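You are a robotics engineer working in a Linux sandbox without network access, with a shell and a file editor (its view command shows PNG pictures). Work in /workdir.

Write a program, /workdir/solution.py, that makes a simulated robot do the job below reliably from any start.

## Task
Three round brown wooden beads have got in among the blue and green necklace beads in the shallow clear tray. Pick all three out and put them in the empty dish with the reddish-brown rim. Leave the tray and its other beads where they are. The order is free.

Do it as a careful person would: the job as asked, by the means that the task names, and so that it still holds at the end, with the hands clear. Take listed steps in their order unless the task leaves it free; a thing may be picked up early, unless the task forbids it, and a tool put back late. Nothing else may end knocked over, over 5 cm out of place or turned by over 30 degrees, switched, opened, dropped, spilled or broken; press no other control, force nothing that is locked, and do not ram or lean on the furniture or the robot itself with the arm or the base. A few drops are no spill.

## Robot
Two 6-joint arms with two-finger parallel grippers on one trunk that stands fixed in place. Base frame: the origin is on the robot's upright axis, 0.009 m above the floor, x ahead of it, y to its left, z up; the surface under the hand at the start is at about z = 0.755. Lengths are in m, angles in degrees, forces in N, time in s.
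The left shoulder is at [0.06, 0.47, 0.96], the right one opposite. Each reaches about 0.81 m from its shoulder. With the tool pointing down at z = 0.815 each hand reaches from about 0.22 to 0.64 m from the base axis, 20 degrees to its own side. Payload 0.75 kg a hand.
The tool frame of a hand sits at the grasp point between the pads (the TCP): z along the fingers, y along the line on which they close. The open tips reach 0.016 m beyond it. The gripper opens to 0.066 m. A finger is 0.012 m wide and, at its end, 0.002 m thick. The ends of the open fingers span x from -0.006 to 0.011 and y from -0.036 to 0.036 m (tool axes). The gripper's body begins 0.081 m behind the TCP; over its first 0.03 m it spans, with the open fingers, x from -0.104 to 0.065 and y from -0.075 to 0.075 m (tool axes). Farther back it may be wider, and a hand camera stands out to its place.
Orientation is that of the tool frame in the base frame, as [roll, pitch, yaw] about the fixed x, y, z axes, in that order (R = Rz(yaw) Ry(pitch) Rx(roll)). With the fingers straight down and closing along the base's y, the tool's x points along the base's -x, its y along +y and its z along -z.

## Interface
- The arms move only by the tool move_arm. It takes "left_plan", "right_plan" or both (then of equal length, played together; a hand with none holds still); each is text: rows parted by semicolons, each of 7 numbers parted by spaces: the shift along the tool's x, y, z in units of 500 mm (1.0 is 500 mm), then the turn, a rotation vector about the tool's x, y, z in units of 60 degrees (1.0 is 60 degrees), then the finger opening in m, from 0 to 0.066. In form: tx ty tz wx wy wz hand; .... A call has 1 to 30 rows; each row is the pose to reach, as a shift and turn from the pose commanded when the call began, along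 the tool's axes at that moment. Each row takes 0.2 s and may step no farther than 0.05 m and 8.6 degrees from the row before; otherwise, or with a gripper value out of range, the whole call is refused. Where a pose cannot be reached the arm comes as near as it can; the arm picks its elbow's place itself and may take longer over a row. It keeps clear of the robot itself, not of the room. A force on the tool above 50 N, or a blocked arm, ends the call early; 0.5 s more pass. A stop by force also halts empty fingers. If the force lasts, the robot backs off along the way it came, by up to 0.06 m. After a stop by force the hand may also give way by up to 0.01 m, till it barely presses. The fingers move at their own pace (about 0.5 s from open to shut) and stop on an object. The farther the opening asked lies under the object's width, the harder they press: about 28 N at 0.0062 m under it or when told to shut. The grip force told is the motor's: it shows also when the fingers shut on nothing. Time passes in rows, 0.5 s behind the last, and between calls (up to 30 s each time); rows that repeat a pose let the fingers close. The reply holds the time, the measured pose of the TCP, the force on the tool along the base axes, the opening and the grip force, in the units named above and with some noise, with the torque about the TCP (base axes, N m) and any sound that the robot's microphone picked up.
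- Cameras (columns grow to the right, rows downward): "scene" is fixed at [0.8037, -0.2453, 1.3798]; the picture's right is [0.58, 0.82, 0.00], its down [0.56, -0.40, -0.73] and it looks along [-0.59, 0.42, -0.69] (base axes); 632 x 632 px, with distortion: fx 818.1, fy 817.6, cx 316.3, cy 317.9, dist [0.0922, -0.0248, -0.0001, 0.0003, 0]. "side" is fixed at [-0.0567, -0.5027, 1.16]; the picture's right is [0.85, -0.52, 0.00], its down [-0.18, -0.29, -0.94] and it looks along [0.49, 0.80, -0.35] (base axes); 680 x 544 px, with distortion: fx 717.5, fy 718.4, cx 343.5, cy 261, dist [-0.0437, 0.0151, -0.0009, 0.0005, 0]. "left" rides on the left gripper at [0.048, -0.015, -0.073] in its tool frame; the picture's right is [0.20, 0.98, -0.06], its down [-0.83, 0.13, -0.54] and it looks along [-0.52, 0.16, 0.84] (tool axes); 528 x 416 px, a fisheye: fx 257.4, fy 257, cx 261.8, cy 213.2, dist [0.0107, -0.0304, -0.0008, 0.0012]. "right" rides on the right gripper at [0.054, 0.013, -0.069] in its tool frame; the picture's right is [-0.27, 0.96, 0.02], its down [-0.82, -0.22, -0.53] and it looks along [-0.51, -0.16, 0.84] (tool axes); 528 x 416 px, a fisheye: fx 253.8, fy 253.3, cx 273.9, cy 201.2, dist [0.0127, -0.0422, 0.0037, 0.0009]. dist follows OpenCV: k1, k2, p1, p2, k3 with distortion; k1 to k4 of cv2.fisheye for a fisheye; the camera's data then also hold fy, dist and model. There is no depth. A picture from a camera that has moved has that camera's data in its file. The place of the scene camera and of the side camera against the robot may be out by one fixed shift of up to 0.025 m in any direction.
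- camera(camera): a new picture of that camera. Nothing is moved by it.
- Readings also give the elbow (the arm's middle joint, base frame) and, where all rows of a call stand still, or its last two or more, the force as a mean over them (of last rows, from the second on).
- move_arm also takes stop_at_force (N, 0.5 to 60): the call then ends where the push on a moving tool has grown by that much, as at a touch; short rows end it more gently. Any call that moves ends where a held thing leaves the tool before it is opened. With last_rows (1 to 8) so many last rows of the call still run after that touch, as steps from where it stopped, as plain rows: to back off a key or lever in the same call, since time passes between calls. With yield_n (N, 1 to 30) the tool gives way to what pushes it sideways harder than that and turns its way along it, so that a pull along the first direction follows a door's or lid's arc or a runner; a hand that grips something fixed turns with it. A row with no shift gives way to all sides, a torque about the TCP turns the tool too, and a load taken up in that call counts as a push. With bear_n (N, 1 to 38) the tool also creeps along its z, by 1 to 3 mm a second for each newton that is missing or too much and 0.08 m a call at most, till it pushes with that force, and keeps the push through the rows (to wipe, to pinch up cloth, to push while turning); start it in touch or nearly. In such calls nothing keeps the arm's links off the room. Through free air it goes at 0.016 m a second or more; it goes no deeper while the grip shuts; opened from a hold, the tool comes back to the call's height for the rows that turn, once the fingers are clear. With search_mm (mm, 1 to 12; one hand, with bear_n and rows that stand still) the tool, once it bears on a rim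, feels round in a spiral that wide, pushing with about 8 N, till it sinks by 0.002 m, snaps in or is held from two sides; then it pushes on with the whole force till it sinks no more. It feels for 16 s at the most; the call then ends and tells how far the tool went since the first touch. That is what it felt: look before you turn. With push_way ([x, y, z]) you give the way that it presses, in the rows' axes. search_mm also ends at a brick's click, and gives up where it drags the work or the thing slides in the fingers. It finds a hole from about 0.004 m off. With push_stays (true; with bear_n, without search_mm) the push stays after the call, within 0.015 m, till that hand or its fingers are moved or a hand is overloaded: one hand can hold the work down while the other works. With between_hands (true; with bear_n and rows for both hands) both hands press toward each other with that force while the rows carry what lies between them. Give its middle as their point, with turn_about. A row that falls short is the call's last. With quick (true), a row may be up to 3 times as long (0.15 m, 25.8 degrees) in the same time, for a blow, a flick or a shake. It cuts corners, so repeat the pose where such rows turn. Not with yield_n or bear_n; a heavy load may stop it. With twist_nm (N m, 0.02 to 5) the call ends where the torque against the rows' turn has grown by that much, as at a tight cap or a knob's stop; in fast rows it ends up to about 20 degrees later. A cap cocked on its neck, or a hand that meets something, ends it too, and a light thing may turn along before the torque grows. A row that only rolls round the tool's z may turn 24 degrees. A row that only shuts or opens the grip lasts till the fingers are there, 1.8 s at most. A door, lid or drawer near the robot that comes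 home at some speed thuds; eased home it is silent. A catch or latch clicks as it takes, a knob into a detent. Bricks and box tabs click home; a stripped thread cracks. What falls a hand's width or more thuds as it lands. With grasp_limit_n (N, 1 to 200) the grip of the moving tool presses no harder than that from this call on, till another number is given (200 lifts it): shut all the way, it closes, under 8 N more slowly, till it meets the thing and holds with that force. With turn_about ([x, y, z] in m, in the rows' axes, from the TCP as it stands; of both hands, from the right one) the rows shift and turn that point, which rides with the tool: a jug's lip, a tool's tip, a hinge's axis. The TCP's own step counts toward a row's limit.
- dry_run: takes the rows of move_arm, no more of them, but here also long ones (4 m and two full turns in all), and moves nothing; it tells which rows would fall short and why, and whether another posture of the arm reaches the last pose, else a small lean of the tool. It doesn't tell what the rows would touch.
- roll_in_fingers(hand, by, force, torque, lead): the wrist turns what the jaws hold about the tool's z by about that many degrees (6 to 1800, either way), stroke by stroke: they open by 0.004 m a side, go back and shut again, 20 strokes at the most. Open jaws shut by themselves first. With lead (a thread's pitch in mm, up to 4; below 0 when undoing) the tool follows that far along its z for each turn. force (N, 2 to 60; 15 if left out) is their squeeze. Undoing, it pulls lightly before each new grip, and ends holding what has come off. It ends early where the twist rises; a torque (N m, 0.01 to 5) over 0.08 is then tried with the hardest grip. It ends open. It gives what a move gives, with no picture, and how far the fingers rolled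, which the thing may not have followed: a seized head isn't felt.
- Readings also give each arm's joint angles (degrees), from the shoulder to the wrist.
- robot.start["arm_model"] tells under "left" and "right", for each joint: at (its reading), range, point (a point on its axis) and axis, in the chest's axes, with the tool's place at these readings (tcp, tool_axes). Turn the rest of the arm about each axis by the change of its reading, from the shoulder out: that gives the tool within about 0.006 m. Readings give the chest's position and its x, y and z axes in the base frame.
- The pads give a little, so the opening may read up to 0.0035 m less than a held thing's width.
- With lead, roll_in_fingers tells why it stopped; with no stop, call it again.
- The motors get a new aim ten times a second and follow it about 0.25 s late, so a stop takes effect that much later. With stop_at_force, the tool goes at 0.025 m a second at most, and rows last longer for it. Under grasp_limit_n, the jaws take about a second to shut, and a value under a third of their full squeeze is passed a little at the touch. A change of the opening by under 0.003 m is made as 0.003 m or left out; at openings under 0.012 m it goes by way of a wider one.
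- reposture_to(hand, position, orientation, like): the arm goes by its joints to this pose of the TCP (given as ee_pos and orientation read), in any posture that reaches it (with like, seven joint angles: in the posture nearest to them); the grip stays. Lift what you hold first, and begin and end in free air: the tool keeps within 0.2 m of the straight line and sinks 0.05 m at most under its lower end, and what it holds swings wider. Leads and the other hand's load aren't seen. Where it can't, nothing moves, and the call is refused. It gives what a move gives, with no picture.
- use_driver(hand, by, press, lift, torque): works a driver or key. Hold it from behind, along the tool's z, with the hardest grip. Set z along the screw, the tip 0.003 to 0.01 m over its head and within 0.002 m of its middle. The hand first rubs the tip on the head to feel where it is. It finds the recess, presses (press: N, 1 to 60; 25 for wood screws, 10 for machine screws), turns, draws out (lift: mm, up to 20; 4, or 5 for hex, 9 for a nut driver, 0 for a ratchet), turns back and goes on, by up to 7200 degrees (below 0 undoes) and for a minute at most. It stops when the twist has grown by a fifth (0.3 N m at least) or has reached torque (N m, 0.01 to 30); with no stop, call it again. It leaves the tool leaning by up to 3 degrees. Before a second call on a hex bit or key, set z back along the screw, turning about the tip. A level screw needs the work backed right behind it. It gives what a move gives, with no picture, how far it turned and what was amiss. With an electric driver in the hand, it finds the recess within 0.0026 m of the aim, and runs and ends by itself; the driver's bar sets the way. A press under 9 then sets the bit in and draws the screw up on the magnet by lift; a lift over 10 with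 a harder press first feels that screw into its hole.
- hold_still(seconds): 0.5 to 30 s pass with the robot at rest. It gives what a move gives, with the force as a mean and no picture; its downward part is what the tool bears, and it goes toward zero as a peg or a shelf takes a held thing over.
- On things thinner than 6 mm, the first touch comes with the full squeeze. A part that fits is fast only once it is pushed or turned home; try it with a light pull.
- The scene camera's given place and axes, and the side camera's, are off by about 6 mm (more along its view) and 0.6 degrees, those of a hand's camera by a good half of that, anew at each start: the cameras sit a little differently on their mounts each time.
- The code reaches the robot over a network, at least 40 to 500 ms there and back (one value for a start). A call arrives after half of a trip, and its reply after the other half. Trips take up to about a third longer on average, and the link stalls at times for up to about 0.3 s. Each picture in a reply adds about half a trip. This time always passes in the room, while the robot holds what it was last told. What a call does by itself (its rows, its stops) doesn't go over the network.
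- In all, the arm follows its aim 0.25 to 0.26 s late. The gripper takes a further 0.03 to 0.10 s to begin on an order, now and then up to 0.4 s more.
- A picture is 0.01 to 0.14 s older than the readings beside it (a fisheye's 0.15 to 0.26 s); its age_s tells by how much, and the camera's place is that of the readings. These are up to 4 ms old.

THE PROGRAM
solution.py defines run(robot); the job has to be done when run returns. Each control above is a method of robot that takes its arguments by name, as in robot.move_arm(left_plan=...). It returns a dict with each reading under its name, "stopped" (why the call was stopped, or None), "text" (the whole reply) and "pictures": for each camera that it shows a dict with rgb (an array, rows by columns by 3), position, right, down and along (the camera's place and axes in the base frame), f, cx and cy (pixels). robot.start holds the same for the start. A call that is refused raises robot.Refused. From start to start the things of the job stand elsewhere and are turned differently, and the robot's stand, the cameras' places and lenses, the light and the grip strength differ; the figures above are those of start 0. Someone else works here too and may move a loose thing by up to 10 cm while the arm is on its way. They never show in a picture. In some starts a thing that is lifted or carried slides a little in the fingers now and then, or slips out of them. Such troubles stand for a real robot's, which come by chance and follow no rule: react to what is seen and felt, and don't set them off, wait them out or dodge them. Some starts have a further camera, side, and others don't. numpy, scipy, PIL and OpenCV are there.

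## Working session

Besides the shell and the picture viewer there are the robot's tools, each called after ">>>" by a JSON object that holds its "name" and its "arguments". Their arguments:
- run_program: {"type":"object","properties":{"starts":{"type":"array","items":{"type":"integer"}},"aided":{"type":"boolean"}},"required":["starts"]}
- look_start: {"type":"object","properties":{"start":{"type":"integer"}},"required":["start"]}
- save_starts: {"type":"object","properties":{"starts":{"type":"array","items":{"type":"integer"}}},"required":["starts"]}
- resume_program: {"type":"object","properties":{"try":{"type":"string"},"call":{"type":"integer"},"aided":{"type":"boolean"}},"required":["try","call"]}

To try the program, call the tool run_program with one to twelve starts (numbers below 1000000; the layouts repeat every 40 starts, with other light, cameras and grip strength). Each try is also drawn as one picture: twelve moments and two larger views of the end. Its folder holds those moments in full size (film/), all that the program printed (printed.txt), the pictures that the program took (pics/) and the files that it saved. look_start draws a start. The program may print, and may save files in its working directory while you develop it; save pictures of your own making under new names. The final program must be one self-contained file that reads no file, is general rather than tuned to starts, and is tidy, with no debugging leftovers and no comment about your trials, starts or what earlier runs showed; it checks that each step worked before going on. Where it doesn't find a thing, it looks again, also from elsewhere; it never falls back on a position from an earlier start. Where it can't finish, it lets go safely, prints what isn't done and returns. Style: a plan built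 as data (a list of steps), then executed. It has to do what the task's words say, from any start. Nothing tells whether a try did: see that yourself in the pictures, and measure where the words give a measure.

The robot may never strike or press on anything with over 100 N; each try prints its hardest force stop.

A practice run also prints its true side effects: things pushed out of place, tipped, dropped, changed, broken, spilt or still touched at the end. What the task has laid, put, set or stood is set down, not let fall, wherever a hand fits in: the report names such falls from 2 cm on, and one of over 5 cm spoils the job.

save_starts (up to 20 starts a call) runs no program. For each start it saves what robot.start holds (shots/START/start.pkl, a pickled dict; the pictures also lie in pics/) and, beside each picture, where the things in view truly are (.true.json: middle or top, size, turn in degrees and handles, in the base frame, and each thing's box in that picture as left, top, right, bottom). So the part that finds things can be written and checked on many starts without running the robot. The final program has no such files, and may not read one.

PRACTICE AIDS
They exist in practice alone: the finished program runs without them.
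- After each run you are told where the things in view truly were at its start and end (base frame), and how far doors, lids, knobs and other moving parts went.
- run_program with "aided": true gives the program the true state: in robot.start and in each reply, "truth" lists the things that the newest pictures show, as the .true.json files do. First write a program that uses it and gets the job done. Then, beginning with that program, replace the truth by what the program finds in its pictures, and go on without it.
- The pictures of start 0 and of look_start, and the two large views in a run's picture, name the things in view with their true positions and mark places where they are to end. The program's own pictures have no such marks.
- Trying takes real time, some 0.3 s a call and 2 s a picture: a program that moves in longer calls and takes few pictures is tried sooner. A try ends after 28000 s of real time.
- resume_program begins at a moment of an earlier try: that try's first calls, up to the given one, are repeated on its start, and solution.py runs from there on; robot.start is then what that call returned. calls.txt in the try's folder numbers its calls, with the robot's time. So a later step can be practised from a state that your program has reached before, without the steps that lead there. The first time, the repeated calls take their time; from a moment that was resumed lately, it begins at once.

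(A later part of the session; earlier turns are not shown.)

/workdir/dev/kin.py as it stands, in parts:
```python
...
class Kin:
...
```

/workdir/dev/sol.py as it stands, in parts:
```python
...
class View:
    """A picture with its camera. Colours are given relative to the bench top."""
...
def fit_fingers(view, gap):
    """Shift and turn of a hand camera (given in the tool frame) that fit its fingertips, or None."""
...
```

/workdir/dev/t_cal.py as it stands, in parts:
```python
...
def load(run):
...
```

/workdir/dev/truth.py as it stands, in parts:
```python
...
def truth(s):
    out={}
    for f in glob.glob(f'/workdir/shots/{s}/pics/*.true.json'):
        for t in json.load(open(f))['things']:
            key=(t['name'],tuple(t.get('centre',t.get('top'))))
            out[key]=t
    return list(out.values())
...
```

```bash
cd /workdir; cat dev/src/2_vision.py
```

```text
# ---------------------------------------------------------------- pictures

class View:
    """A picture with its camera. Colours are given relative to the bench top."""

    def __init__(self, picture):
        self.place = np.array(picture["position"], float)
        self.axes = orthonormal(np.array([picture[k] for k in ("right", "down", "along")], float).T)
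        self.f = float(picture["f"])
        self.focal = np.array([self.f, picture.get("fy", self.f)])
        self.centre = np.array([picture["cx"], picture["cy"]], float)
        self.dist = np.array(picture.get("dist", np.zeros(5)), float)
        self.fisheye = picture.get("model") == "fisheye"
        rgb = np.asarray(picture["rgb"], np.float32)
        some = rgb[::4, ::4].reshape(-1, 3)
        light = some.mean(1)
        bench = some[(light > 0.5 * np.percentile(light, 95)) & (some.max(1) < 252)]
        self.rgb = rgb / (np.median(bench if len(bench) > 50 else some, axis=0) + 1)

    def _bent(self, angle):
        return angle * np.polyval([*self.dist[3::-1], 1], angle * angle)

    def ray(self, pixel):
        """Direction in which a pixel looks."""
        xy = (np.asarray(pixel, float) - self.centre) / self.focal
        if self.fisheye:
            r = max(length(xy), 1e-9)
            angles = np.linspace(0, 1.3, 700)
            angle = np.interp(r, np.maximum.accumulate(self._bent(angles)), angles)
            return self.axes @ np.r_[xy * np.sin(angle) / r, np.cos(angle)]
        xy = cv2.undistortPoints(xy.reshape(1, 1, 2), np.eye(3), self.dist).ravel()
        return self.axes @ unit(np.r_[xy, 1])

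    def pixels(self, rays):
        """Pixels that look in the given directions."""
        x, y, z = np.moveaxis(np.asarray(rays, float) @ self.axes, -1, 0)
        if self.fisheye:
            r = np.maximum(np.hypot(x, y), 1e-12)
            angle = np.arctan2(r, z)
            gain = np.where(angle < 1.3, self._bent(angle), 10 * angle) / r
            u, v = x * gain, y * gain
        else:
            z = np.maximum(z, 1e-6)
            x, y = np.clip(x / z, -1, 1), np.clip(y / z, -1, 1)
            k1, k2, p1, p2, k3 = self.dist
            r2 = x * x + y * y
            gain = 1 + r2 * (k1 + r2 * (k2 + r2 * k3))
            u = x * gain + 2 * p1 * x * y + p2 * (r2 + 2 * x * x)
            v = y * gain + 2 * p2 * x * y + p1 * (r2 + 2 * y * y)
        return np.stack([u, v], -1) * self.focal + self.centre

    def on_level(self, ray, height):
        return self.place + ray * (height - self.place[2]) / min(ray[2], -1e-3)

    def map_pixels(self, middle, span, cell):
        """Pixels of a level square grid around a point; rows go along y, columns along x."""
        steps = np.arange(-round(span / cell), round(span / cell) + 1) * cell
        x, y = np.meshgrid(steps, steps)
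        return self.pixels(middle + np.stack([x, y, 0 * x], -1) - self.place)


def sample(image, pixels):
    pixels = np.asarray(pixels, np.float32)
    grid = pixels.reshape(-1, pixels.shape[-2], 2)
    values = cv2.remap(image, grid[..., 0], grid[..., 1], cv2.INTER_LINEAR)
    return values.reshape(pixels.shape[:-1] + image.shape[2:])


def log_colours(view):
    return np.moveaxis(np.log(cv2.GaussianBlur(view.rgb, (0, 0), 0.7) + 0.05), -1, 0)


# A round brown patch: direction, half angle, share of its outline seen, and whether it stands free.
Disc = namedtuple("Disc", "ray angle support free")


def fit_disc(view, brown, ray, radius):
    """Refine a disc on its outline; gives direction, radius in pixels and support, or None."""
    spokes = circle(48)
    for spread in (0.6, 0.25):
        first = unit(np.cross(ray, np.eye(3)[np.argmin(np.abs(ray))]))
        across = np.array([first, np.cross(ray, first)]) / view.f
        low, high = radius * (1 - 0.6 * spread) - 0.5, radius * (1 + spread) + 1
        steps = np.arange(low - 2.5, high + 2.5, 0.25)
        pixels = view.pixels(ray + (spokes[:, None] * steps[:, None]) @ across)
        colour, tint = sample(view.rgb, pixels), sample(brown, pixels)
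        slope = length(ndimage.gaussian_filter1d(colour, 2, axis=1, order=1))[:, 8:-8]
        inner, outer = tint[:, :-16], tint[:, 16:]
        edge = slope >= ndimage.maximum_filter1d(slope, 5, axis=1)
        edge &= (inner > 0.25) & (colour[:, 16:].mean(2) > 0.3)
        edge[:, [0, -1]] = False
        strength = edge * slope * np.clip(inner - outer - 0.08, 0, 0.3)
        outline = (spokes * steps[8:-8][strength.argmax(1), None])[strength.max(1) > 5e-4]
        found = best_circle(outline, low, high, 0.35 + 0.025 * radius)
        if found is None:
            return None
        middle, radius, on = found
        ray = unit(ray + middle @ across)
    face = ray + (spokes[:, None] * radius * np.array([[0.25], [0.5], [0.7]])) @ across
    if (sample(brown, view.pixels(face)) > 0.27).mean() < 0.45:
        return None
    return ray, radius, on.sum() / len(spokes)


def find_discs(view, support):
    """All round brown patches of a bead's possible size in the picture."""
    smallest, largest = 3.5, 34.0
    r, g, b = log_colours(view)
    brown = np.minimum(r - b, 3.5 * np.minimum(r - g, g - b))
    mask = brown > 0.3
    holes = ndimage.label(~mask)[0]
    mask |= (np.bincount(holes.ravel()) < 90)[holes]
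    depth = cv2.distanceTransform(mask.astype(np.uint8), cv2.DIST_L2, 5)
    peaks = (depth >= ndimage.maximum_filter(depth, 5)) & (depth > 0.55 * smallest) & (depth < largest)
    rows, columns = np.nonzero(peaks)
    discs, tried = [], []
    for i in np.argsort(-depth[rows, columns])[:600]:
        pixel, size = np.array([columns[i], rows[i]], float), float(depth[rows[i], columns[i]])
        if any(np.hypot(*(pixel - other)) < reach for other, reach in tried):
            continue
        tried.append((pixel, size))
        found = fit_disc(view, brown, view.ray(pixel), max(size, smallest))
        if found is None:
            continue
        ray, radius, share = found
        if share < support or not smallest <= radius <= largest:
            continue
        if all(length(ray - disc.ray) > 0.6 * disc.angle for disc in discs):
            cores = ndimage.label(depth > min(0.5 * radius, 0.9 * size))[0]
            free = (cores == cores[rows[i], columns[i]]).sum() < 4.5 * radius ** 2
            discs.append(Disc(ray, np.arctan(radius / view.f), share, free))
            tried.append((view.pixels(ray), 0.9 * radius))
    return discs


def disc_on_level(view, disc, height):
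    """Place and width of a disc if its middle lies at the given height."""
    place = view.on_level(disc.ray, height)
    return place, 2 * np.sin(disc.angle) * length(place - view.place)


def beads_in(view, height, width, support, free=False):
    """Places of the discs that have a wooden bead's size at that height."""
    found = [disc_on_level(view, disc, height) for disc in find_discs(view, support)
             if disc.free or not free]
    return [place for place, size in found if 0.8 < size / width < 1.22]


def in_workspace(places):
    places = np.asarray(places)
    return (places[..., 0] > 0.15) & (places[..., 0] < 1.0) & (np.abs(places[..., 1]) < 0.9)


def find_bead_group(views):
    """Middle of the group of beads on which the cameras agree best, or None."""
    seen = [(i, view, disc) for i, view in enumerate(views)
            for disc in find_discs(view, 0.5) if disc.free]
    if not seen:
        return None
    camera = np.array([i for i, _, _ in seen])
    support = np.array([disc.support for _, _, disc in seen])
    best, group = 0.9, None
    for height in np.arange(0.5, 1.05, 0.004):
        places, widths = map(np.array, zip(*[disc_on_level(v, d, height) for _, v, d in seen]))
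        weights = support * in_workspace(places) * np.exp(-0.5 * (np.log(widths / BEAD_WIDTH) / 0.15) ** 2)
        for seed in places[weights > 0.2]:
            near = (apart(places, seed) < 0.09) & (weights > 0.2)
            parts = [near & (camera == i) for i in np.unique(camera[near])]
            middles = np.array([places[part].mean(0) for part in parts])
            votes = np.array([np.sort(weights[part])[-BEAD_COUNT:].sum() for part in parts])
            middle = votes @ middles / votes.sum()
            score = votes @ np.exp(-0.5 * (apart(middles, middle) / 0.03) ** 2)
            if score > best:
                best, group = score, middle
    return group


# The dish's rim: middle, radius and the share of it that was seen.
Ring = namedtuple("Ring", "middle radius score")


def find_ring(view, middle, span, cell, radii=DISH_RADII):
    """Best reddish ring with a pale inside, in the level plane through middle."""
    r, g, b = log_colours(view)
    red = np.clip((r - g - 0.06) / 0.12, 0, 1) * (r > np.log(0.38)) * (r - b > 0.8 * (r - g))
    flat = sample(red.astype(np.float32), view.map_pixels(middle, span + radii[1], cell))
    half = int(radii[1] / cell) + 4
    distance = np.hypot(*np.mgrid[-half:half + 1, -half:half + 1]) * cell

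    def band(radius):
        weights = np.exp(-0.5 * ((distance - radius) / (0.0003 + 0.5 * cell)) ** 2)
        return (weights / weights.sum()).astype(np.float32)

    best = Ring(middle, radii[0], 0.0)
    for radius in np.arange(radii[0], radii[1], 0.6 * cell):
        scores = cv2.filter2D(flat, -1, band(radius) - band(radius - 0.004 - cell),
                              borderType=cv2.BORDER_CONSTANT)
        _, score, _, at = cv2.minMaxLoc(scores)
        if score > best.score:
            best = Ring(middle + np.r_[(np.array(at) - len(flat) // 2) * cell, 0], radius, score)
    return best


def bare_bench(view):
    """Mask of the pixels well away from the black fingers and the wooden beads."""
    r, g, b = log_colours(view)
    hidden = ((g < np.log(0.45)) | (r - b > 0.3)).astype(np.uint8)
    hidden = cv2.morphologyEx(hidden, cv2.MORPH_OPEN, np.ones((9, 9), np.uint8))
    return 1 - cv2.dilate(hidden, np.ones((7, 7), np.uint8)).astype(np.float32)


def blend(views, feature, middle, span, cell):
    """Mean over the views of a feature image, mapped onto a level grid."""
    total, count = 0, 0.3
    for view in views:
        pixels = view.map_pixels(middle, span, cell)
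        seen = sample(bare_bench(view), pixels)
        total, count = total + seen * sample(feature(view), pixels), count + seen
    return total / count


def thin_lines(view):
    """Strength of the fine dark or bright lines by which a clear rim shows."""
    grey = np.log(cv2.GaussianBlur(view.rgb.mean(2), (0, 0), 0.6) + 0.05)
    smooth = cv2.medianBlur(cv2.medianBlur(grey, 5), 5)
    return np.clip((smooth - grey) / 0.07, 0, 1) + 0.4 * np.clip((grey - smooth) / 0.05, 0, 1)


def blueness(view):
    r, g, b = log_colours(view)
    tint = np.clip(((g + b) / 2 - r) * 300 + 128, 0, 255).astype(np.uint8)
    return np.clip((tint.astype(np.float32) - cv2.medianBlur(tint, 61)) / 40, -0.2, 1)


Tray = namedtuple("Tray", "corners score")


def find_tray(views, middle, bead_width):
    """Best rectangle of thin lines around middle, in the level plane through it."""
    cell = 0.0008
    lines = cv2.GaussianBlur(blend(views, thin_lines, middle, 0.105, cell), (0, 0), 0.8)
    lines -= cv2.GaussianBlur(lines, (0, 0), 5)
    mid = len(lines) // 2
    lengths, widths = (np.arange(int(low * bead_width / cell), int(high * bead_width / cell) + 1)
                       for low, high in (TRAY_LENGTHS, TRAY_WIDTHS))

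    def side_pairs(image, extent, distances):
        along = np.sqrt(np.maximum(cv2.blur(image, (int(extent), 1)), 0))
        return np.stack([np.roll(along, d // 2, 0) + np.roll(along, d // 2 - d, 0) for d in distances])

    def best_at(degrees):
        matrix = cv2.getRotationMatrix2D((mid, mid), float(degrees), 1)
        image = cv2.warpAffine(lines, matrix, lines.shape)
        long_sides = side_pairs(image, lengths[0], widths)
        short_sides = side_pairs(image.T.copy(), widths[0], lengths).transpose(0, 2, 1)
        top, left = mid - widths[0] // 2, mid - lengths[0] // 2
        scores = (long_sides.max(0) + short_sides.max(0))[top:-top, left:-left]
        row, column = np.add(np.unravel_index(scores.argmax(), scores.shape), (top, left))
        size = np.array([lengths[short_sides[:, row, column].argmax()],
                         widths[long_sides[:, row, column].argmax()]])
        corners = [column, row] - size // 2 + size * np.array([[0, 0], [1, 0], [1, 1], [0, 1]])
        corners = middle + np.c_[(corners - mid) @ matrix[:, :2] * cell, np.zeros(4)]
        return Tray(corners, scores.max() / 4)

    rough = max(np.arange(0, 180, 2.0), key=lambda degrees: best_at(degrees).score)
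    return max((best_at(rough + step) for step in np.arange(-1.5, 2, 0.5)), key=lambda tray: tray.score)


def find_small_beads(views, middle):
    """The blue and green beads on the floor through middle, as rows of x, y, z and radius."""
    cell = 0.0005
    tint = blend(views, blueness, middle + 0.0035 * UP, 0.07, cell)
    depth = cv2.distanceTransform((cv2.GaussianBlur(tint, (0, 0), 1.2) > 0.33).astype(np.uint8),
                                  cv2.DIST_L2, 5) * cell
    spheres = []
    while depth.max() > 0.0015 and len(spheres) < 40:
        _, radius, _, at = cv2.minMaxLoc(depth)
        radius = float(np.clip(radius, 0.0028, 0.005))
        spheres.append([*(middle[:2] + (np.array(at) - len(depth) // 2) * cell), middle[2] + radius, radius])
        cv2.circle(depth, at, round(1.4 * radius / cell), 0, -1)
    return np.reshape(spheres, (-1, 4))


def finger_outline(gap, side):
    """Points and tangents of a fingertip's outline as the hand camera sees it, in the tool frame."""
    back = np.linspace(0.002, 0.028, 10)
    edges = [((TIP_X[1], TIP_THICKNESS), (BACK_EDGE_SLOPE, BACK_SLOPE, -1), back, 1),
             ((TIP_X[0], 0), (1, 0, 0), np.linspace(0.0012, np.ptp(TIP_X) - 0.0012, 6), 1),
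             ((TIP_X[0], 0), (-EDGE_SLOPE, FACE_SLOPE, -1), back, -1)]
    points = [[x, y + gap / 2, TIP_Z] + np.outer(steps, way) for (x, y), way, steps, _ in edges]
    tangents = [np.tile(way, (len(steps), 1)) * sense * side for _, way, steps, sense in edges]
    return np.concatenate(points) * [1, side, 1], np.concatenate(tangents) * [1, side, 1]


def fit_fingers(view, gap):
    """Shift and turn of a hand camera (given in the tool frame) that fit its fingertips, or None."""
    def project(points, change):
        return view.pixels((points - view.place - change[:3]) @ turn(change[3:]))

    def misses(change):
        return np.concatenate([((project(points, change) - found) * normals).sum(1)
                               for points, found, normals in edges])

    grey = view.rgb.mean(2)
    capped = np.minimum(grey, 0.7)
    shifts = np.mgrid[-42:43:1.5, -42:43:1.5].reshape(2, -1).T[:, None]
    steps = np.arange(-5, 5.1, 0.1)
    change, leeway = np.zeros(6), np.array([0.003] * 3 + [0.3 * DEG] * 3)
    for round_ in range(3):
        edges = []
        for side in (-1, 1):
            points, tangents = finger_outline(gap, side)
            pixels = project(points, change)
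            normals = unit(project(points + 1e-4 * tangents, change) - pixels)[:, ::-1] * [1, -1]
            if round_ == 0:
                contrast = (sample(capped, pixels + shifts + 2 * normals)
                            - sample(capped, pixels + shifts - 2 * normals))
                pixels = pixels + shifts[contrast.mean(1).argmax()]
            profiles = sample(grey, pixels[:, None] + normals[:, None] * steps[:, None])
            rise = ndimage.gaussian_filter1d(profiles, 7, axis=1, order=1)
            clear = profiles[:, -1] - profiles[:, 0] > 0.3
            if clear.sum() < 15:
                return None
            found = pixels + normals * steps[rise.argmax(1), None]
            edges.append((points[clear], found[clear], normals[clear]))
        change = least_squares(lambda c: np.r_[misses(c) / 0.3, c / leeway], change,
                               loss="soft_l1", f_scale=2, x_scale=leeway).x
    return change if np.percentile(np.abs(misses(change)), 80) < 0.7 else None
```

```bash
cd /workdir; cat solution.py; echo ------; cat dev/kin.py; echo -----; cat dev/t_cal.py; echo ----; cat dev/truth.py dev/mont.py
```

```text
import numpy as np, cv2
from scipy.spatial.transform import Rotation as Ro
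def rot(v): return cv2.Rodrigues(np.asarray(v,float))[0]
def rotvec(R): return Ro.from_matrix(R).as_rotvec()
J=[0,1,3,4,5,6]
class Kin:
    def __init__(s,start,h):
        m=start['arm_model'][h]
        s.q0=np.radians(np.array(m['at'])[J]); s.lim=np.radians(np.array(m['range'])[J])
        c=np.array(start['chest position'])
        s.pt=np.array(m['point'])[J]+c; a=np.array(m['axis'])[J]; s.ax=a/np.linalg.norm(a,axis=1)[:,None]
        s.p0=np.array(m['tcp'])+c
        u,_,v=np.linalg.svd(np.array(m['tool_axes']).T); s.R0=u@v
    def fk(s,q,jac=False):
        R=np.eye(3);t=np.zeros(3);A=[];P=[]
        for i in range(6):
            A.append(R@s.ax[i]);P.append(R@s.pt[i]+t)
            Ri=rot(s.ax[i]*(q[i]-s.q0[i])); t=t+R@(s.pt[i]-Ri@s.pt[i]); R=R@Ri
        p=R@s.p0+t
        if jac:
            A=np.array(A);return p,R@s.R0,np.vstack([np.cross(A,p-np.array(P)).T,A.T])
        return p,R@s.R0
    def ik(s,p,R,q,n=30):
        q=np.array(q,float)
        for _ in range(n):
            P,Q,Jm=s.fk(q,True); e=np.r_[p-P,rotvec(R@Q.T)]
            if np.abs(e).max()<1e-7:break
            d=np.linalg.solve(Jm.T@Jm+1e-6*np.eye(6),Jm.T@e); q+=d/max(1,np.abs(d).max()/.3)
        return q
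import pickle
def run(robot):
    b=np.array([t['centre'] for t in robot.start['truth'] if t['name']=='wooden bead'])
    D=np.array([t['top'] for t in robot.start['truth'] if t['name']=='sorting dish' and 'top' in t][0])
    B=b.mean(0)
    h='left' if B[1]>0 else 'right'; side=1 if h=='left' else -1
    log=[('start',h,robot.start)]
    K=Kin(robot.start,h)
    DOWN=np.diag([-1.,1,-1])
    cmd=[np.array(robot.start[h+'_ee_pos']),DOWN.copy()]
    def move(p,R,g):
        d=cmd[1].T@(p-cmd[0]); w=np.degrees(rotvec(cmd[1].T@R))
        n=int(max(2,np.ceil(np.linalg.norm(d)/.02),np.ceil(np.linalg.norm(w)/7)))
        rows=[' '.join('%.6f'%v for v in [*(d*min(1,k/n)/.5),*(w*min(1,k/n)/60),g]) for k in range(1,n+3)]
        r=robot.move_arm(**{h+'_plan':';'.join(rows)}); cmd[:]=[p,R]
        log.append(('move',(p,R,g),r))
        if 'out of reach' in r['text'] or r['stopped']: print(r['text'][:600])
        log.append(('cam',None,robot.camera(camera=h)))
    az=np.arctan2(B[1]-.47*side,B[0]-.06)
    def ori(lean,roll,sl=0): return rot([0,0,az])@rot([np.radians(sl),-np.radians(lean),0])@DOWN@rot([0,0,np.radians(roll)])
    for lean,roll,sl,d,g in [(15,0,0,.16,.066),(15,0,0,.16,.045),(15,0,0,.16,.026),(15,0,0,.16,.014),(15,0,0,.16,0),(15,0,0,.11,.066),(15,0,0,.08,.066),(15,0,0,.06,.066),(15,45,0,.07,.066),(15,90,0,.07,.066),(15,20,0,.07,.066),(15,-45,0,.07,.066),(15,-90,0,.07,.066),(15,0,0,.07,.066),(35,0,0,.09,.066),(25,0,0,.07,.066),(5,0,0,.07,.066),(15,0,20,.08,.066),(15,0,0,.07,.066),(15,0,-20,.08,.066),(15,0,0,.07,.066),(15,0,0,.14,.066)]:
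        R=ori(lean,roll,sl); move(B-R[:,2]*d,R,g)
    for o in [[.05,0,0],[0,0,0],[-.05,0,0],[0,0,0],[0,.05,0],[0,0,0],[0,-.05,0],[0,0,0]]:
        move(B-R[:,2]*.09+o,R,.066)
    az=np.arctan2(D[1]-.47*side,D[0]-.06); R=ori(25,0)
    for d in [.13,.09,.065]: move(D-R[:,2]*d,R,.016)
    pickle.dump(log,open('log.pkl','wb'))
------
import numpy as np, cv2
from scipy.spatial.transform import Rotation as Ro
def rot(v): return cv2.Rodrigues(np.asarray(v,float))[0]
def rotvec(R): return Ro.from_matrix(R).as_rotvec()
J=[0,1,3,4,5,6]
class Kin:
    def __init__(s,start,h):
        m=start['arm_model'][h]
        s.q0=np.radians(np.array(m['at'])[J]); s.lim=np.radians(np.array(m['range'])[J])
        c=np.array(start['chest position'])
        s.pt=np.array(m['point'])[J]+c; a=np.array(m['axis'])[J]; s.ax=a/np.linalg.norm(a,axis=1)[:,None]
        s.p0=np.array(m['tcp'])+c
        u,_,v=np.linalg.svd(np.array(m['tool_axes']).T); s.R0=u@v
    def fk(s,q,jac=False):
        R=np.eye(3);t=np.zeros(3);A=[];P=[]
        for i in range(6):
            A.append(R@s.ax[i]);P.append(R@s.pt[i]+t)
            Ri=rot(s.ax[i]*(q[i]-s.q0[i])); t=t+R@(s.pt[i]-Ri@s.pt[i]); R=R@Ri
        p=R@s.p0+t
        if jac:
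            A=np.array(A);return p,R@s.R0,np.vstack([np.cross(A,p-np.array(P)).T,A.T])
        return p,R@s.R0
    def ik(s,p,R,q,n=30):
        q=np.array(q,float)
        for _ in range(n):
            P,Q,Jm=s.fk(q,True); e=np.r_[p-P,rotvec(R@Q.T)]
            if np.abs(e).max()<1e-7:break
            d=np.linalg.solve(Jm.T@Jm+1e-6*np.eye(6),Jm.T@e); q+=d/max(1,np.abs(d).max()/.3)
        return q
-----
import sys,pickle,numpy as np
from beads import *
from kin import *
from scipy.optimize import least_squares
np.set_printoptions(precision=2,suppress=True,linewidth=200,floatmode='fixed',sign=' ')
def load(run):
    L=pickle.load(open(f'/workdir/runs/{run}/log.pkl','rb')); st=L[0][2]; h=L[0][1] or 'left'
    K=Kin(st,h); v=View(st['pictures'][h]); mR=K.R0.T@v.axes; mp=K.R0.T@(v.place-K.p0)
    B=np.array([t['centre'] for t in st['truth'] if t['name']=='wooden bead'])
    dia=[t['size'][0] for t in st['truth'] if t['name']=='bead tray'][0]/5.52
    obs=[];q=None
    for k,c,r in L[1:]:
        if k!='cam': q=np.radians(np.array(r[h+'_joint angles'])[J]); continue
        if h not in r['pictures'] or q is None: continue
        v=View(r['pictures'][h]); D=[d for d in find_discs(v,6,30,support=.55) if np.linalg.norm(v.place+d.ray*dia/2/np.sin(d.angle)-B.mean(0))<.06]
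        R=v.axes@mR.T;p=v.place-R@mp
        o=[]
        for d in D:
            P=v.place+d.ray*dia/2/np.sin(d.angle); i=np.argmin(np.linalg.norm(B-P,axis=1)); o.append((i,R.T@d.ray,d.angle,d.support))
        if o: obs.append((p,R,K.ik(p,R,q),o))
    return K,mp,B,dia,obs
if __name__=='__main__':
  for run in sys.argv[1:]:
    K,mp,B,dia,obs=load(run)
    for mode in ['tool','joint']:
        def pose(x,p,R,q):
            if mode=='joint': p,R=K.fk(q+x[16:22])
            R2=R@rot(x[:3]); return p+R@x[3:6]+R2@mp,R2
        def res(x,full=False):
            e=[];er=[]
            for p,R,q,o in obs:
                c,R2=pose(x,p,R,q)
                for i,ray,a,s in o:
                    d=B[i]+x[6+3*i:9+3*i]-c; n=np.linalg.norm(d)
                    e+=list((d-R2@ray*n)*1000); er.append(((dia+x[15])/2/np.sin(a)-n)*1000)
                if full: print('   ',np.degrees(q),np.array(e[-3*len(o):]).reshape(-1,3).mean(0),np.array(er[-len(o):]),'%.3f'%n)
            return np.r_[e,np.array(er)*.1,x[6:15]*1000*3,x[16:]*10]
        f=least_squares(res,np.zeros(22)); x=f.x
        print(run,mode,'rot',np.degrees(x[:3]),'t',x[3:6]*1000,'dia %.2f %+.2f'%(dia*1e3,x[15]*1e3),'q',np.degrees(x[16:]),'rms %.2f'%np.sqrt(np.mean(f.fun**2)))
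        if mode=='tool' and run==sys.argv[1]: res(x,True)
----
import json,glob,pickle,numpy as np
def truth(s):
    out={}
    for f in glob.glob(f'/workdir/shots/{s}/pics/*.true.json'):
        for t in json.load(open(f))['things']:
            key=(t['name'],tuple(t.get('centre',t.get('top'))))
            out[key]=t
    return list(out.values())
if __name__=='__main__':
  import sys
  for s in range(int(sys.argv[1]),int(sys.argv[2])):
    T=truth(s); st=pickle.load(open(f'shots/{s}/start.pkl','rb'))
    b=[t for t in T if t['name']=='wooden bead']; tr=[t for t in T if t['name']=='bead tray'][0]; d=[t for t in T if t['name']=='sorting dish'][0]
    a=np.radians(tr['yaw']);R=np.array([[np.cos(a),np.sin(a)],[-np.sin(a),np.cos(a)]])
    print(s,'tray',tr['centre'],tr['size'],tr['yaw'],'dish',d['top'],d['size'],'bead',b[0]['size'][0],[list(map(int,np.round(1000*R@(np.array(x['centre'][:2])-tr['centre'][:2])))) for x in b],'L',st['left_ee_pos'],'R',st['right_ee_pos'],'side' in st['pictures'])
import pickle,sys,cv2,numpy as np
def mont(ims,cols,w=None):
    if w: ims=[cv2.resize(i,(w,int(i.shape[0]*w/i.shape[1])),interpolation=cv2.INTER_AREA) for i in ims]
    H=max(i.shape[0] for i in ims);W=max(i.shape[1] for i in ims)
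    rows=(len(ims)+cols-1)//cols
    o=np.zeros((rows*H,cols*W,3),np.uint8)
    for k,i in enumerate(ims):
        o[k//cols*H:k//cols*H+i.shape[0],k%cols*W:k%cols*W+i.shape[1]]=i
    return o
if __name__=='__main__':
    cam=sys.argv[1];a,b=int(sys.argv[2]),int(sys.argv[3])
    ims=[]
    for s in range(a,b):
        p=pickle.load(open(f'shots/{s}/start.pkl','rb'))['pictures']
        if cam not in p: continue
        im=p[cam]['rgb'][:,:,::-1].copy()
        cv2.putText(im,str(s),(10,30),0,1,(0,255,255),2)
        ims.append(im)
    cv2.imwrite(sys.argv[4],mont(ims,4,480))
```

```bash
cd /workdir/dev; cat src/1_head.py src/2_vision.py > sol.py; cat > t_v2.py <<'EOF'
import sys,pickle,time,copy
from sol import *
from kin import Kin,J
np.set_printoptions(precision=2,suppress=True,linewidth=200,floatmode='fixed',sign=' ')
for run in sys.argv[1:]:
    L=pickle.load(open(f'/workdir/runs/{run}/log.pkl','rb')); st=L[0][2]; h=L[0][1] or 'left'
    K=Kin(st,h); v=View(st['pictures'][h]); mR=K.R0.T@v.axes; mp=K.R0.T@(v.place-K.p0)
    print(run,h,mp*1000)
    gap=None
    for k,c,r in L[1:]:
        if k!='cam': gap=r[h+'_finger_gap']; continue
        if h not in r['pictures'] or gap is None: continue
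        v=View(r['pictures'][h]); v.place=mp; v.axes=mR
        t=time.time(); ch=fit_fingers(v,gap)
        print('  gap %.4f'%gap, None if ch is None else (ch[:3]*1000,np.degrees(ch[3:])),'%.2fs'%(time.time()-t))
EOF
python t_v2.py 005_start3 005_start37; python - <<'EOF'
import pickle
L=pickle.load(open('/workdir/runs/005_start3/log.pkl','rb'))
print(L[0][2].keys()); print(L[1][2]['text']); print(L[1][2].keys()); print(L[2][2]['text']); print(L[2][2].keys()); print({k:v for k,v in list(L[2][2]['pictures'].values())[0].items() if k!='rgb'})
print(L[0][2]['arm_model'])
EOF
```

```text
005_start3 left [ 45.19 -17.04 -69.75]
  gap 0.0659 (array([ 4.09, -3.69,  3.76]), array([ 0.13,  0.14, -0.33])) 0.03s
  gap 0.0449 (array([ 4.25, -3.35,  3.74]), array([ 0.31,  0.08, -0.19])) 0.02s
  gap 0.0261 (array([ 4.48, -3.55,  3.07]), array([ 0.24,  0.17, -0.18])) 0.02s
  gap 0.0140 None 0.03s
  gap 0.0000 None 0.01s
  gap 0.0659 (array([ 4.17, -3.57,  3.72]), array([ 0.19,  0.11, -0.28])) 0.02s
  gap 0.0659 (array([ 4.22, -3.45,  3.66]), array([ 0.25,  0.10, -0.24])) 0.02s
  gap 0.0659 (array([ 4.22, -3.49,  3.70]), array([ 0.24,  0.09, -0.26])) 0.02s
  gap 0.0659 (array([ 4.16, -3.55,  3.69]), array([ 0.21,  0.13, -0.27])) 0.03s
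  gap 0.0659 (array([ 4.15, -3.64,  3.78]), array([ 0.17,  0.11, -0.31])) 0.03s
  gap 0.0659 (array([ 4.05, -3.64,  3.65]), array([ 0.14,  0.21, -0.28])) 0.02s
  gap 0.0659 (array([ 4.24, -3.61,  3.72]), array([ 0.18,  0.05, -0.29])) 0.02s
  gap 0.0659 (array([ 4.22, -3.53,  3.66]), array([ 0.23,  0.08, -0.27])) 0.03s
  gap 0.0659 (array([ 4.16, -3.54,  3.71]), array([ 0.20,  0.12, -0.26])) 0.03s
  gap 0.0659 (array([ 4.17, -3.55,  3.72]), array([ 0.19,  0.11, -0.27])) 0.03s
  gap 0.0659 (array([ 4.14, -3.65,  3.76]), array([ 0.15,  0.12, -0.30])) 0.03s
  gap 0.0659 (array([ 4.18, -3.53,  3.70]), array([ 0.20,  0.11, -0.26])) 0.02s
  gap 0.0659 (array([ 4.20, -3.59,  3.75]), array([ 0.19,  0.07, -0.29])) 0.02s
  gap 0.0659 (array([ 4.18, -3.53,  3.70]), array([ 0.21,  0.11, -0.26])) 0.02s
  gap 0.0659 (array([ 4.20, -3.47,  3.70]), array([ 0.22,  0.10, -0.23])) 0.03s
  gap 0.0659 (array([ 4.21, -3.50,  3.69]), array([ 0.22,  0.09, -0.25])) 0.03s
  gap 0.0659 (array([ 4.11, -3.67,  3.75]), array([ 0.13,  0.14, -0.30])) 0.03s
  gap 0.0659 (array([ 4.10, -3.65,  3.72]), array([ 0.15,  0.16, -0.31])) 0.03s
  gap 0.0659 (array([ 4.17, -3.51,  3.68]), array([ 0.21,  0.13, -0.25])) 0.03s
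  gap 0.0659 (array([ 4.20, -3.57,  3.75]), array([ 0.18,  0.08, -0.27])) 0.02s
  gap 0.0659 (array([ 4.20, -3.58,  3.73]), array([ 0.18,  0.09, -0.28])) 0.02s
  gap 0.0659 (array([ 4.28, -3.39,  3.55]), array([ 0.32,  0.07, -0.23])) 0.02s
  gap 0.0659 (array([ 4.17, -3.54,  3.69]), array([ 0.20,  0.12, -0.26])) 0.02s
  gap 0.0659 (array([ 4.13, -3.59,  3.73]), array([ 0.18,  0.14, -0.28])) 0.02s
  gap 0.0659 (array([ 4.21, -3.53,  3.71]), array([ 0.21,  0.08, -0.27])) 0.02s
  gap 0.0160 None 0.03s
  gap 0.0160 None 0.03s
  gap 0.0160 None 0.03s
005_start37 left [ 49.97 -16.85 -70.28]
  gap 0.0661 (array([-0.18, -1.68,  3.71]), array([-0.27,  0.05,  0.17])) 0.02s
  gap 0.0448 (array([-0.45, -1.26,  4.06]), array([-0.12,  0.11,  0.30])) 0.02s
  gap 0.0258 (array([-0.65, -0.77,  4.64]), array([-0.04,  0.16,  0.57])) 0.02s
  gap 0.0141 None 0.02s
  gap 0.0000 None 0.00s
  gap 0.0661 (array([-0.18, -1.70,  3.74]), array([-0.28,  0.03,  0.15])) 0.02s
  gap 0.0661 (array([-0.20, -1.92,  3.80]), array([-0.39,  0.02,  0.09])) 0.02s
  gap 0.0661 (array([-0.18, -1.87,  3.80]), array([-0.37, -0.00,  0.11])) 0.02s
  gap 0.0661 (array([-0.20, -1.74,  3.79]), array([-0.30,  0.03,  0.14])) 0.02s
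  gap 0.0661 (array([-0.29, -2.01,  3.75]), array([-0.40,  0.09,  0.05])) 0.02s
  gap 0.0661 (array([-0.22, -1.80,  3.82]), array([-0.34,  0.04,  0.13])) 0.02s
  gap 0.0661 (array([-0.09, -1.65,  3.77]), array([-0.27, -0.04,  0.18])) 0.02s
  gap 0.0661 (array([-0.12, -1.59,  3.60]), array([-0.21,  0.02,  0.19])) 0.03s
  gap 0.0661 (array([-0.16, -1.87,  3.81]), array([-0.37, -0.02,  0.11])) 0.02s
  gap 0.0661 (array([-0.20, -1.66,  3.67]), array([-0.24,  0.06,  0.16])) 0.02s
  gap 0.0661 (array([-0.21, -1.94,  3.84]), array([-0.39,  0.01,  0.07])) 0.02s
  gap 0.0661 (array([-0.16, -1.81,  3.82]), array([-0.34, -0.01,  0.13])) 0.02s
  gap 0.0661 (array([-0.17, -1.65,  3.68]), array([-0.24,  0.04,  0.17])) 0.02s
  gap 0.0661 (array([-0.15, -1.81,  3.71]), array([-0.37,  0.02,  0.14])) 0.02s
  gap 0.0661 (array([-0.24, -1.77,  3.75]), array([-0.32,  0.06,  0.14])) 0.02s
  gap 0.0661 (array([-0.19, -1.80,  3.77]), array([-0.34,  0.02,  0.13])) 0.02s
  gap 0.0661 (array([-0.25, -1.83,  3.77]), array([-0.35,  0.07,  0.12])) 0.02s
  gap 0.0661 (array([-0.19, -1.66,  3.73]), array([-0.28,  0.05,  0.18])) 0.02s
  gap 0.0661 (array([-0.21, -1.88,  3.79]), array([-0.38,  0.03,  0.11])) 0.02s
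  gap 0.0661 (array([-0.17, -1.82,  3.77]), array([-0.35,  0.01,  0.13])) 0.02s
  gap 0.0661 (array([-0.20, -1.70,  3.73]), array([-0.28,  0.05,  0.16])) 0.02s
  gap 0.0661 (array([-0.08, -1.46,  3.43]), array([-0.10,  0.04,  0.22])) 0.03s
  gap 0.0661 (array([-0.24, -1.84,  3.76]), array([-0.35,  0.06,  0.11])) 0.02s
  gap 0.0661 (array([-0.16, -1.61,  3.70]), array([-0.23,  0.03,  0.17])) 0.02s
  gap 0.0661 (array([-0.22, -2.05,  3.85]), array([-0.45,  0.02,  0.05])) 0.03s
  gap 0.0160 None 0.02s
  gap 0.0160 None 0.02s
  gap 0.0160 None 0.02s
dict_keys(['stopped', 'text', 'time_s', 'left_ee_pos', 'left_orientation', 'left_contact_force', 'left_ft_torque', 'left_finger_gap', 'left_grasp_force', 'left_joint angles', 'left_elbow', 'right_ee_pos', 'right_orientation', 'right_contact_force', 'right_ft_torque', 'right_finger_gap', 'right_grasp_force', 'right_joint angles', 'right_elbow', 'chest position', 'chest axes', 'truth', 'pictures', 'arm_model'])
time_s: 2.8
left_ee_pos: [0.4525, 0.2029, 0.8763]
left_orientation: [-179.8, 13.8, 145.8]
left_contact_force: [-13.2, 9.8, 2.1]
left_mean force: [-12.62, 9.52, 1.53]
left_ft_torque: [0.32, 0.32, -0.03]
left_finger_gap: 0.0659
left_grasp_force: 0.1
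left_joint angles: [34.2, 21.5, 0.0, 97.8, 0.2, 46.9, -0.2]
left_elbow: [0.1972, 0.377, 1.2171]
right_ee_pos: [0.2887, -0.0201, 0.9636]
right_orientation: [-179.2, -0.3, -179.9]
right_contact_force: [5.4, 10.2, 4.4]
right_mean force: [4.89, 10.4, 4.16]
right_ft_torque: [-0.33, 0.08, 0.02]
right_finger_gap: 0.0659
right_grasp_force: 0.1
right_joint angles: [63.1, 31.8, 0.0, 62.2, 0.0, 87.0, 63.0]
right_elbow: [0.1541, -0.2839, 1.1842]
left joints allow a turn about the tool's z of: [170.0, -170.0]
chest position: [0.0, -0.0001, 0.96]
chest axes: [[1.0, 0.0, 0.0], [0.0, 1.0, 0.0], [0.0, 0.0, 1.0]]
dict_keys(['stopped', 'text', 'time_s', 'left_ee_pos', 'left_orientation', 'left_contact_force', 'left_mean force', 'left_ft_torque', 'left_finger_gap', 'left_grasp_force', 'left_joint angles', 'left_elbow', 'right_ee_pos', 'right_orientation', 'right_contact_force', 'right_mean force', 'right_ft_torque', 'right_finger_gap', 'right_grasp_force', 'right_joint angles', 'right_elbow', "left joints allow a turn about the tool's z of", 'chest position', 'chest axes', 'truth', 'pictures'])
taken
dict_keys(['stopped', 'text', 'taken', 'truth', 'pictures'])
{'position': array([0.3927, 0.2233, 0.9333]), 'right': array([ 0.3861,  0.9214, -0.0428]), 'down': array([ 0.6015, -0.2164,  0.769 ]), 'along': array([ 0.6993, -0.3227, -0.6379]), 'f': 274.9, 'cx': 255.6, 'cy': 203.3, 'fy': 274.4, 'dist': array([ 0.0014, -0.0351, -0.0024,  0.0013]), 'model': 'fisheye', 'age_s': 0.174}
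{'left': {'at': [29.92, 2.91, 0.0, 103.49, 0.05, 74.28, 29.85], 'range': [[-175.0, 175.0], [-104.0, 70.0], [0.0, 0.0], [2.0, 178.0], [-175.0, 175.0], [-105.0, 126.0], [-175.0, 175.0]], 'point': [[0.06, 0.47, -0.0481], [0.06, 0.47, 0.0], [0.06, 0.47, 0.0], [0.1248, 0.4327, 0.2966], [0.291, 0.337, 0.2401], [0.3742, 0.2892, 0.2119], [0.3731, 0.2897, 0.1071]], 'axis': [[0.0, 0.0, -1.0], [0.4988, 0.8667, 0.0], [0.0, 0.0, 0.0], [0.4988, 0.8667, 0.0], [-0.8315, 0.4785, 0.2824], [0.4985, 0.8669, -0.0008], [0.0107, -0.0052, 0.9999]], 'slides': [False, False, False, False, False, False, False], 'tcp': [0.3721, 0.2902, 0.0121], 'tool_axes': [[-1.0, 0.0001, 0.0099], [0.0002, 1.0, 0.0052], [-0.0099, 0.0052, -0.9999]]}, 'right': {'at': [63.08, 31.76, 0.0, 62.16, -0.05, 86.99, 62.95], 'range': [[-175.0, 175.0], [-104.0, 70.0], [0.0, 0.0], [2.0, 178.0], [-175.0, 175.0], [-105.0, 126.0], [-175.0, 175.0]], 'point': [[0.06, -0.47, -0.048], [0.06, -0.47, 0.0], [0.06, -0.47, 0.0], [0.1544, -0.284, 0.2237], [0.2448, -0.1061, 0.21], [0.2899, -0.0172, 0.2032], [0.2892, -0.0187, 0.0985]], 'axis': [[0.0, 0.0, 1.0], [-0.8916, 0.4527, 0.0], [0.0, 0.0, 0.0], [-0.8916, 0.4527, 0.0], [0.4517, 0.8896, -0.0684], [-0.8917, 0.4527, -0.0008], [-0.0065, -0.0146, -0.9999]], 'slides': [False, False, False, False, False, False, False], 'tcp': [0.2887, -0.0201, 0.0035], 'tool_axes': [[-1.0, -0.0015, 0.0058], [-0.0016, 0.9999, -0.0146], [-0.0057, -0.0146, -0.9999]]}}
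```

```bash
cd /workdir/dev; cat t_coarse.py; cat > t_start.py <<'EOF'
import pickle,numpy as np
from truth import truth
for s in range(40):
    st=pickle.load(open(f'/workdir/shots/{s}/start.pkl','rb')); T=truth(s)
    tr=[t for t in T if t['name']=='bead tray'][0]; d=[t for t in T if t['name']=='sorting dish'][0]
    print(s,np.round(st['left_ee_pos'],2),np.round(st['right_ee_pos'],2),st['left_orientation'],st['right_orientation'],'tray',np.round(tr['centre'],2),'dish',np.round(d['top'],2),'side' in st['pictures'])
EOF
python t_start.py
```

```text
import pickle,time
from sol import *
from truth import truth
np.set_printoptions(precision=0,suppress=True,linewidth=200,sign=' ')
for s in range(40):
    st=pickle.load(open(f'../shots/{s}/start.pkl','rb'));T=truth(s)
    B=np.mean([t['centre'] for t in T if t['name']=='wooden bead'],0);D=[t for t in T if 'top' in t][0]
    V={c:View(p) for c,p in st['pictures'].items()};t0=time.time()
    gs=[find_bead_group([V[c] for c in cs]) for cs in [['scene','left','right','side'],['scene','left','right'],['scene']]]
    t1=time.time();g=gs[1]
    rs=[find_ring(V[c],np.array([.5,0,g[2]+DISH_RIM]),.65,.002) for c in ['scene','side','left','right']]
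    print(s,*[None if g is None else (g-B)*1000 for g in gs],'|',*['%.2f %3.0f %3.0f,'%(r.score,apart(r.middle,D['top'])*1000,r.radius/D['size'][0]*100) for r in rs],'%.1f %.1f'%(t1-t0,time.time()-t1))
0 [0.4  0.28 1.  ] [ 0.28 -0.08  1.06] [179.6, -0.6, 179.9] [-179.4, -0.3, -180.0] tray [0.53 0.1  0.76] dish [0.31 0.   0.76] True
1 [0.4  0.12 0.94] [ 0.44 -0.28  1.02] [179.3, -0.6, 179.8] [-179.6, -0.7, 180.0] tray [ 0.46 -0.    0.7 ] dish [ 0.34 -0.18  0.7 ] True
2 [0.33 0.13 1.04] [ 0.36 -0.21  1.06] [179.3, -0.5, 180.0] [-179.6, -0.4, -180.0] tray [0.53 0.01 0.73] dish [ 0.35 -0.18  0.73] True
3 [0.37 0.29 0.97] [ 0.29 -0.02  0.96] [179.7, -0.6, -180.0] [-179.2, -0.3, -179.9] tray [0.49 0.17 0.72] dish [ 0.28 -0.06  0.72] True
4 [0.35 0.22 1.03] [ 0.33 -0.14  1.  ] [179.5, -0.5, 180.0] [-179.4, -0.4, -180.0] tray [0.66 0.1  0.79] dish [ 0.46 -0.07  0.79] True
5 [0.28 0.09 1.07] [ 0.33 -0.14  1.01] [179.4, -0.3, 180.0] [-179.4, -0.4, -179.9] tray [0.52 0.05 0.75] dish [ 0.29 -0.15  0.75] True
6 [0.34 0.47 0.97] [0.29 0.01 0.93] [-179.9, -0.6, 180.0] [-179.2, -0.4, 180.0] tray [0.42 0.42 0.73] dish [0.36 0.09 0.73] True
7 [0.31 0.28 1.14] [0.29 0.   1.01] [179.5, -0.5, -179.9] [-179.2, -0.5, -179.9] tray [0.75 0.26 0.81] dish [0.48 0.07 0.8 ] True
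8 [0.4  0.42 0.92] [0.29 0.   0.89] [180.0, -0.6, 180.0] [-179.2, -0.4, -179.9] tray [0.34 0.36 0.66] dish [0.32 0.13 0.65] True
9 [0.3  0.2  1.11] [ 0.28 -0.08  1.08] [179.5, -0.4, 180.0] [-179.3, -0.4, 180.0] tray [0.7  0.17 0.88] dish [ 0.43 -0.04  0.87] True
10 [0.28 0.07 1.05] [ 0.36 -0.21  1.07] [179.3, -0.4, 179.9] [-179.4, -0.5, 180.0] tray [ 0.54 -0.04  0.76] dish [ 0.28 -0.14  0.76] True
11 [0.34 0.11 1.04] [ 0.32 -0.15  1.04] [179.4, -0.5, 179.9] [-179.5, -0.5, -180.0] tray [0.54 0.03 0.83] dish [ 0.46 -0.21  0.83] True
12 [0.36 0.21 0.98] [ 0.33 -0.14  1.04] [179.6, -0.5, -180.0] [-179.4, -0.5, -179.9] tray [0.41 0.06 0.74] dish [ 0.31 -0.13  0.73] True
13 [0.39 0.42 0.96] [0.29 0.01 0.92] [179.9, -0.6, 179.9] [-179.2, -0.4, 180.0] tray [0.26 0.1  0.72] dish [0.41 0.39 0.72] True
14 [0.27 0.1  1.08] [ 0.31 -0.16  1.08] [179.4, -0.3, 179.9] [-179.6, -0.5, -179.9] tray [0.49 0.07 0.77] dish [ 0.33 -0.18  0.76] True
15 [0.31 0.39 0.93] [0.28 0.05 0.9 ] [179.9, -0.6, -179.9] [-179.0, -0.5, -179.9] tray [0.43 0.38 0.68] dish [0.34 0.22 0.67] True
16 [0.42 0.18 0.93] [ 0.39 -0.14  0.98] [179.5, -0.7, 180.0] [-179.3, -0.5, 180.0] tray [0.48 0.01 0.7 ] dish [ 0.36 -0.06  0.7 ] True
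17 [0.35 0.03 0.95] [ 0.36 -0.3   1.02] [179.3, -0.6, 179.9] [-179.6, -0.4, -179.9] tray [ 0.39 -0.08  0.75] dish [ 0.32 -0.24  0.75] True
18 [0.27 0.11 1.06] [ 0.38 -0.18  0.98] [179.4, -0.5, 180.0] [-179.5, -0.6, -179.9] tray [0.45 0.07 0.73] dish [ 0.28 -0.18  0.73] True
19 [0.29 0.05 1.06] [ 0.35 -0.23  1.04] [179.2, -0.4, 179.9] [-179.5, -0.5, 179.9] tray [ 0.48 -0.04  0.75] dish [ 0.27 -0.19  0.74] True
20 [0.33 0.13 1.04] [ 0.32 -0.14  1.02] [179.3, -0.5, 179.9] [-179.4, -0.4, -179.9] tray [0.48 0.05 0.74] dish [ 0.28 -0.1   0.73] True
21 [0.45 0.33 0.99] [ 0.28 -0.07  0.96] [179.7, -0.6, 179.9] [-179.4, -0.5, -180.0] tray [0.53 0.11 0.67] dish [0.25 0.05 0.67] True
22 [0.36 0.47 1.03] [0.29 0.   1.05] [179.9, -0.6, 179.9] [-179.1, -0.4, -180.0] tray [0.41 0.45 0.74] dish [0.33 0.16 0.74] True
23 [0.37 0.4  1.06] [ 0.4  -0.47  1.04] [179.9, -0.7, -180.0] [-180.0, -0.6, 180.0] tray [0.41 0.44 0.75] dish [0.33 0.17 0.75] True
24 [0.36 0.21 1.01] [ 0.39 -0.15  0.96] [179.4, -0.5, 180.0] [-179.4, -0.5, -179.9] tray [0.46 0.1  0.7 ] dish [ 0.3  -0.17  0.69] True
25 [0.33 0.13 1.05] [ 0.27 -0.11  1.06] [179.4, -0.5, 180.0] [-179.3, -0.4, -180.0] tray [ 0.52 -0.02  0.73] dish [ 0.3  -0.02  0.73] True
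26 [0.42 0.26 1.  ] [ 0.4  -0.13  0.96] [179.7, -0.6, 180.0] [-179.3, -0.6, -179.9] tray [0.43 0.1  0.71] dish [ 0.29 -0.1   0.71] True
27 [ 0.29 -0.04  0.98] [ 0.26 -0.36  1.04] [179.0, -0.4, -180.0] [-179.8, -0.3, 180.0] tray [ 0.59 -0.46  0.78] dish [ 0.42 -0.43  0.77] True
28 [0.28 0.06 1.08] [ 0.29 -0.2   1.13] [179.2, -0.5, -180.0] [-179.5, -0.4, -179.9] tray [ 0.46 -0.1   0.8 ] dish [0.56 0.1  0.79] True
29 [0.29 0.2  1.15] [ 0.28 -0.06  1.08] [179.5, -0.6, 180.0] [-179.4, -0.3, -179.8] tray [0.57 0.11 0.88] dish [ 0.48 -0.02  0.87] True
30 [0.36 0.22 1.07] [ 0.29 -0.05  1.09] [179.5, -0.5, 180.0] [-179.2, -0.3, 180.0] tray [0.63 0.11 0.86] dish [0.47 0.04 0.86] True
31 [0.38 0.18 0.97] [ 0.35 -0.08  0.97] [179.4, -0.5, -180.0] [-179.2, -0.5, 180.0] tray [0.57 0.11 0.75] dish [ 0.32 -0.12  0.74] True
32 [0.47 0.36 1.  ] [ 0.34 -0.11  0.97] [179.9, -0.8, -180.0] [-179.4, -0.4, 180.0] tray [0.55 0.18 0.73] dish [ 0.37 -0.14  0.73] True
33 [0.37 0.26 1.02] [ 0.28 -0.05  1.02] [179.7, -0.6, 180.0] [-179.4, -0.5, -180.0] tray [0.5  0.14 0.74] dish [ 0.34 -0.13  0.73] True
34 [0.26 0.13 1.08] [ 0.27 -0.12  1.11] [179.4, -0.3, -180.0] [-179.4, -0.3, -179.9] tray [0.56 0.05 0.87] dish [ 0.42 -0.03  0.87] True
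35 [0.39 0.15 0.95] [ 0.32 -0.16  1.06] [179.6, -0.5, -180.0] [-179.5, -0.4, 180.0] tray [0.58 0.05 0.75] dish [ 0.33 -0.18  0.75] True
36 [0.41 0.43 0.95] [0.28 0.05 0.87] [179.9, -0.7, 179.9] [-179.0, -0.4, -180.0] tray [0.38 0.4  0.67] dish [0.3  0.1  0.67] True
37 [0.32 0.15 1.01] [ 0.32 -0.15  1.06] [179.4, -0.5, 180.0] [-179.4, -0.5, -179.9] tray [0.46 0.03 0.76] dish [ 0.32 -0.02  0.76] True
38 [0.37 0.44 0.95] [0.29 0.02 0.93] [179.9, -0.6, 180.0] [-179.2, -0.4, -179.8] tray [0.27 0.19 0.7 ] dish [0.4 0.5 0.7] True
39 [ 0.29 -0.03  0.99] [ 0.32 -0.42  1.04] [179.2, -0.4, 179.9] [-179.8, -0.5, -179.9] tray [ 0.67 -0.33  0.78] dish [ 0.43 -0.35  0.78] True
```

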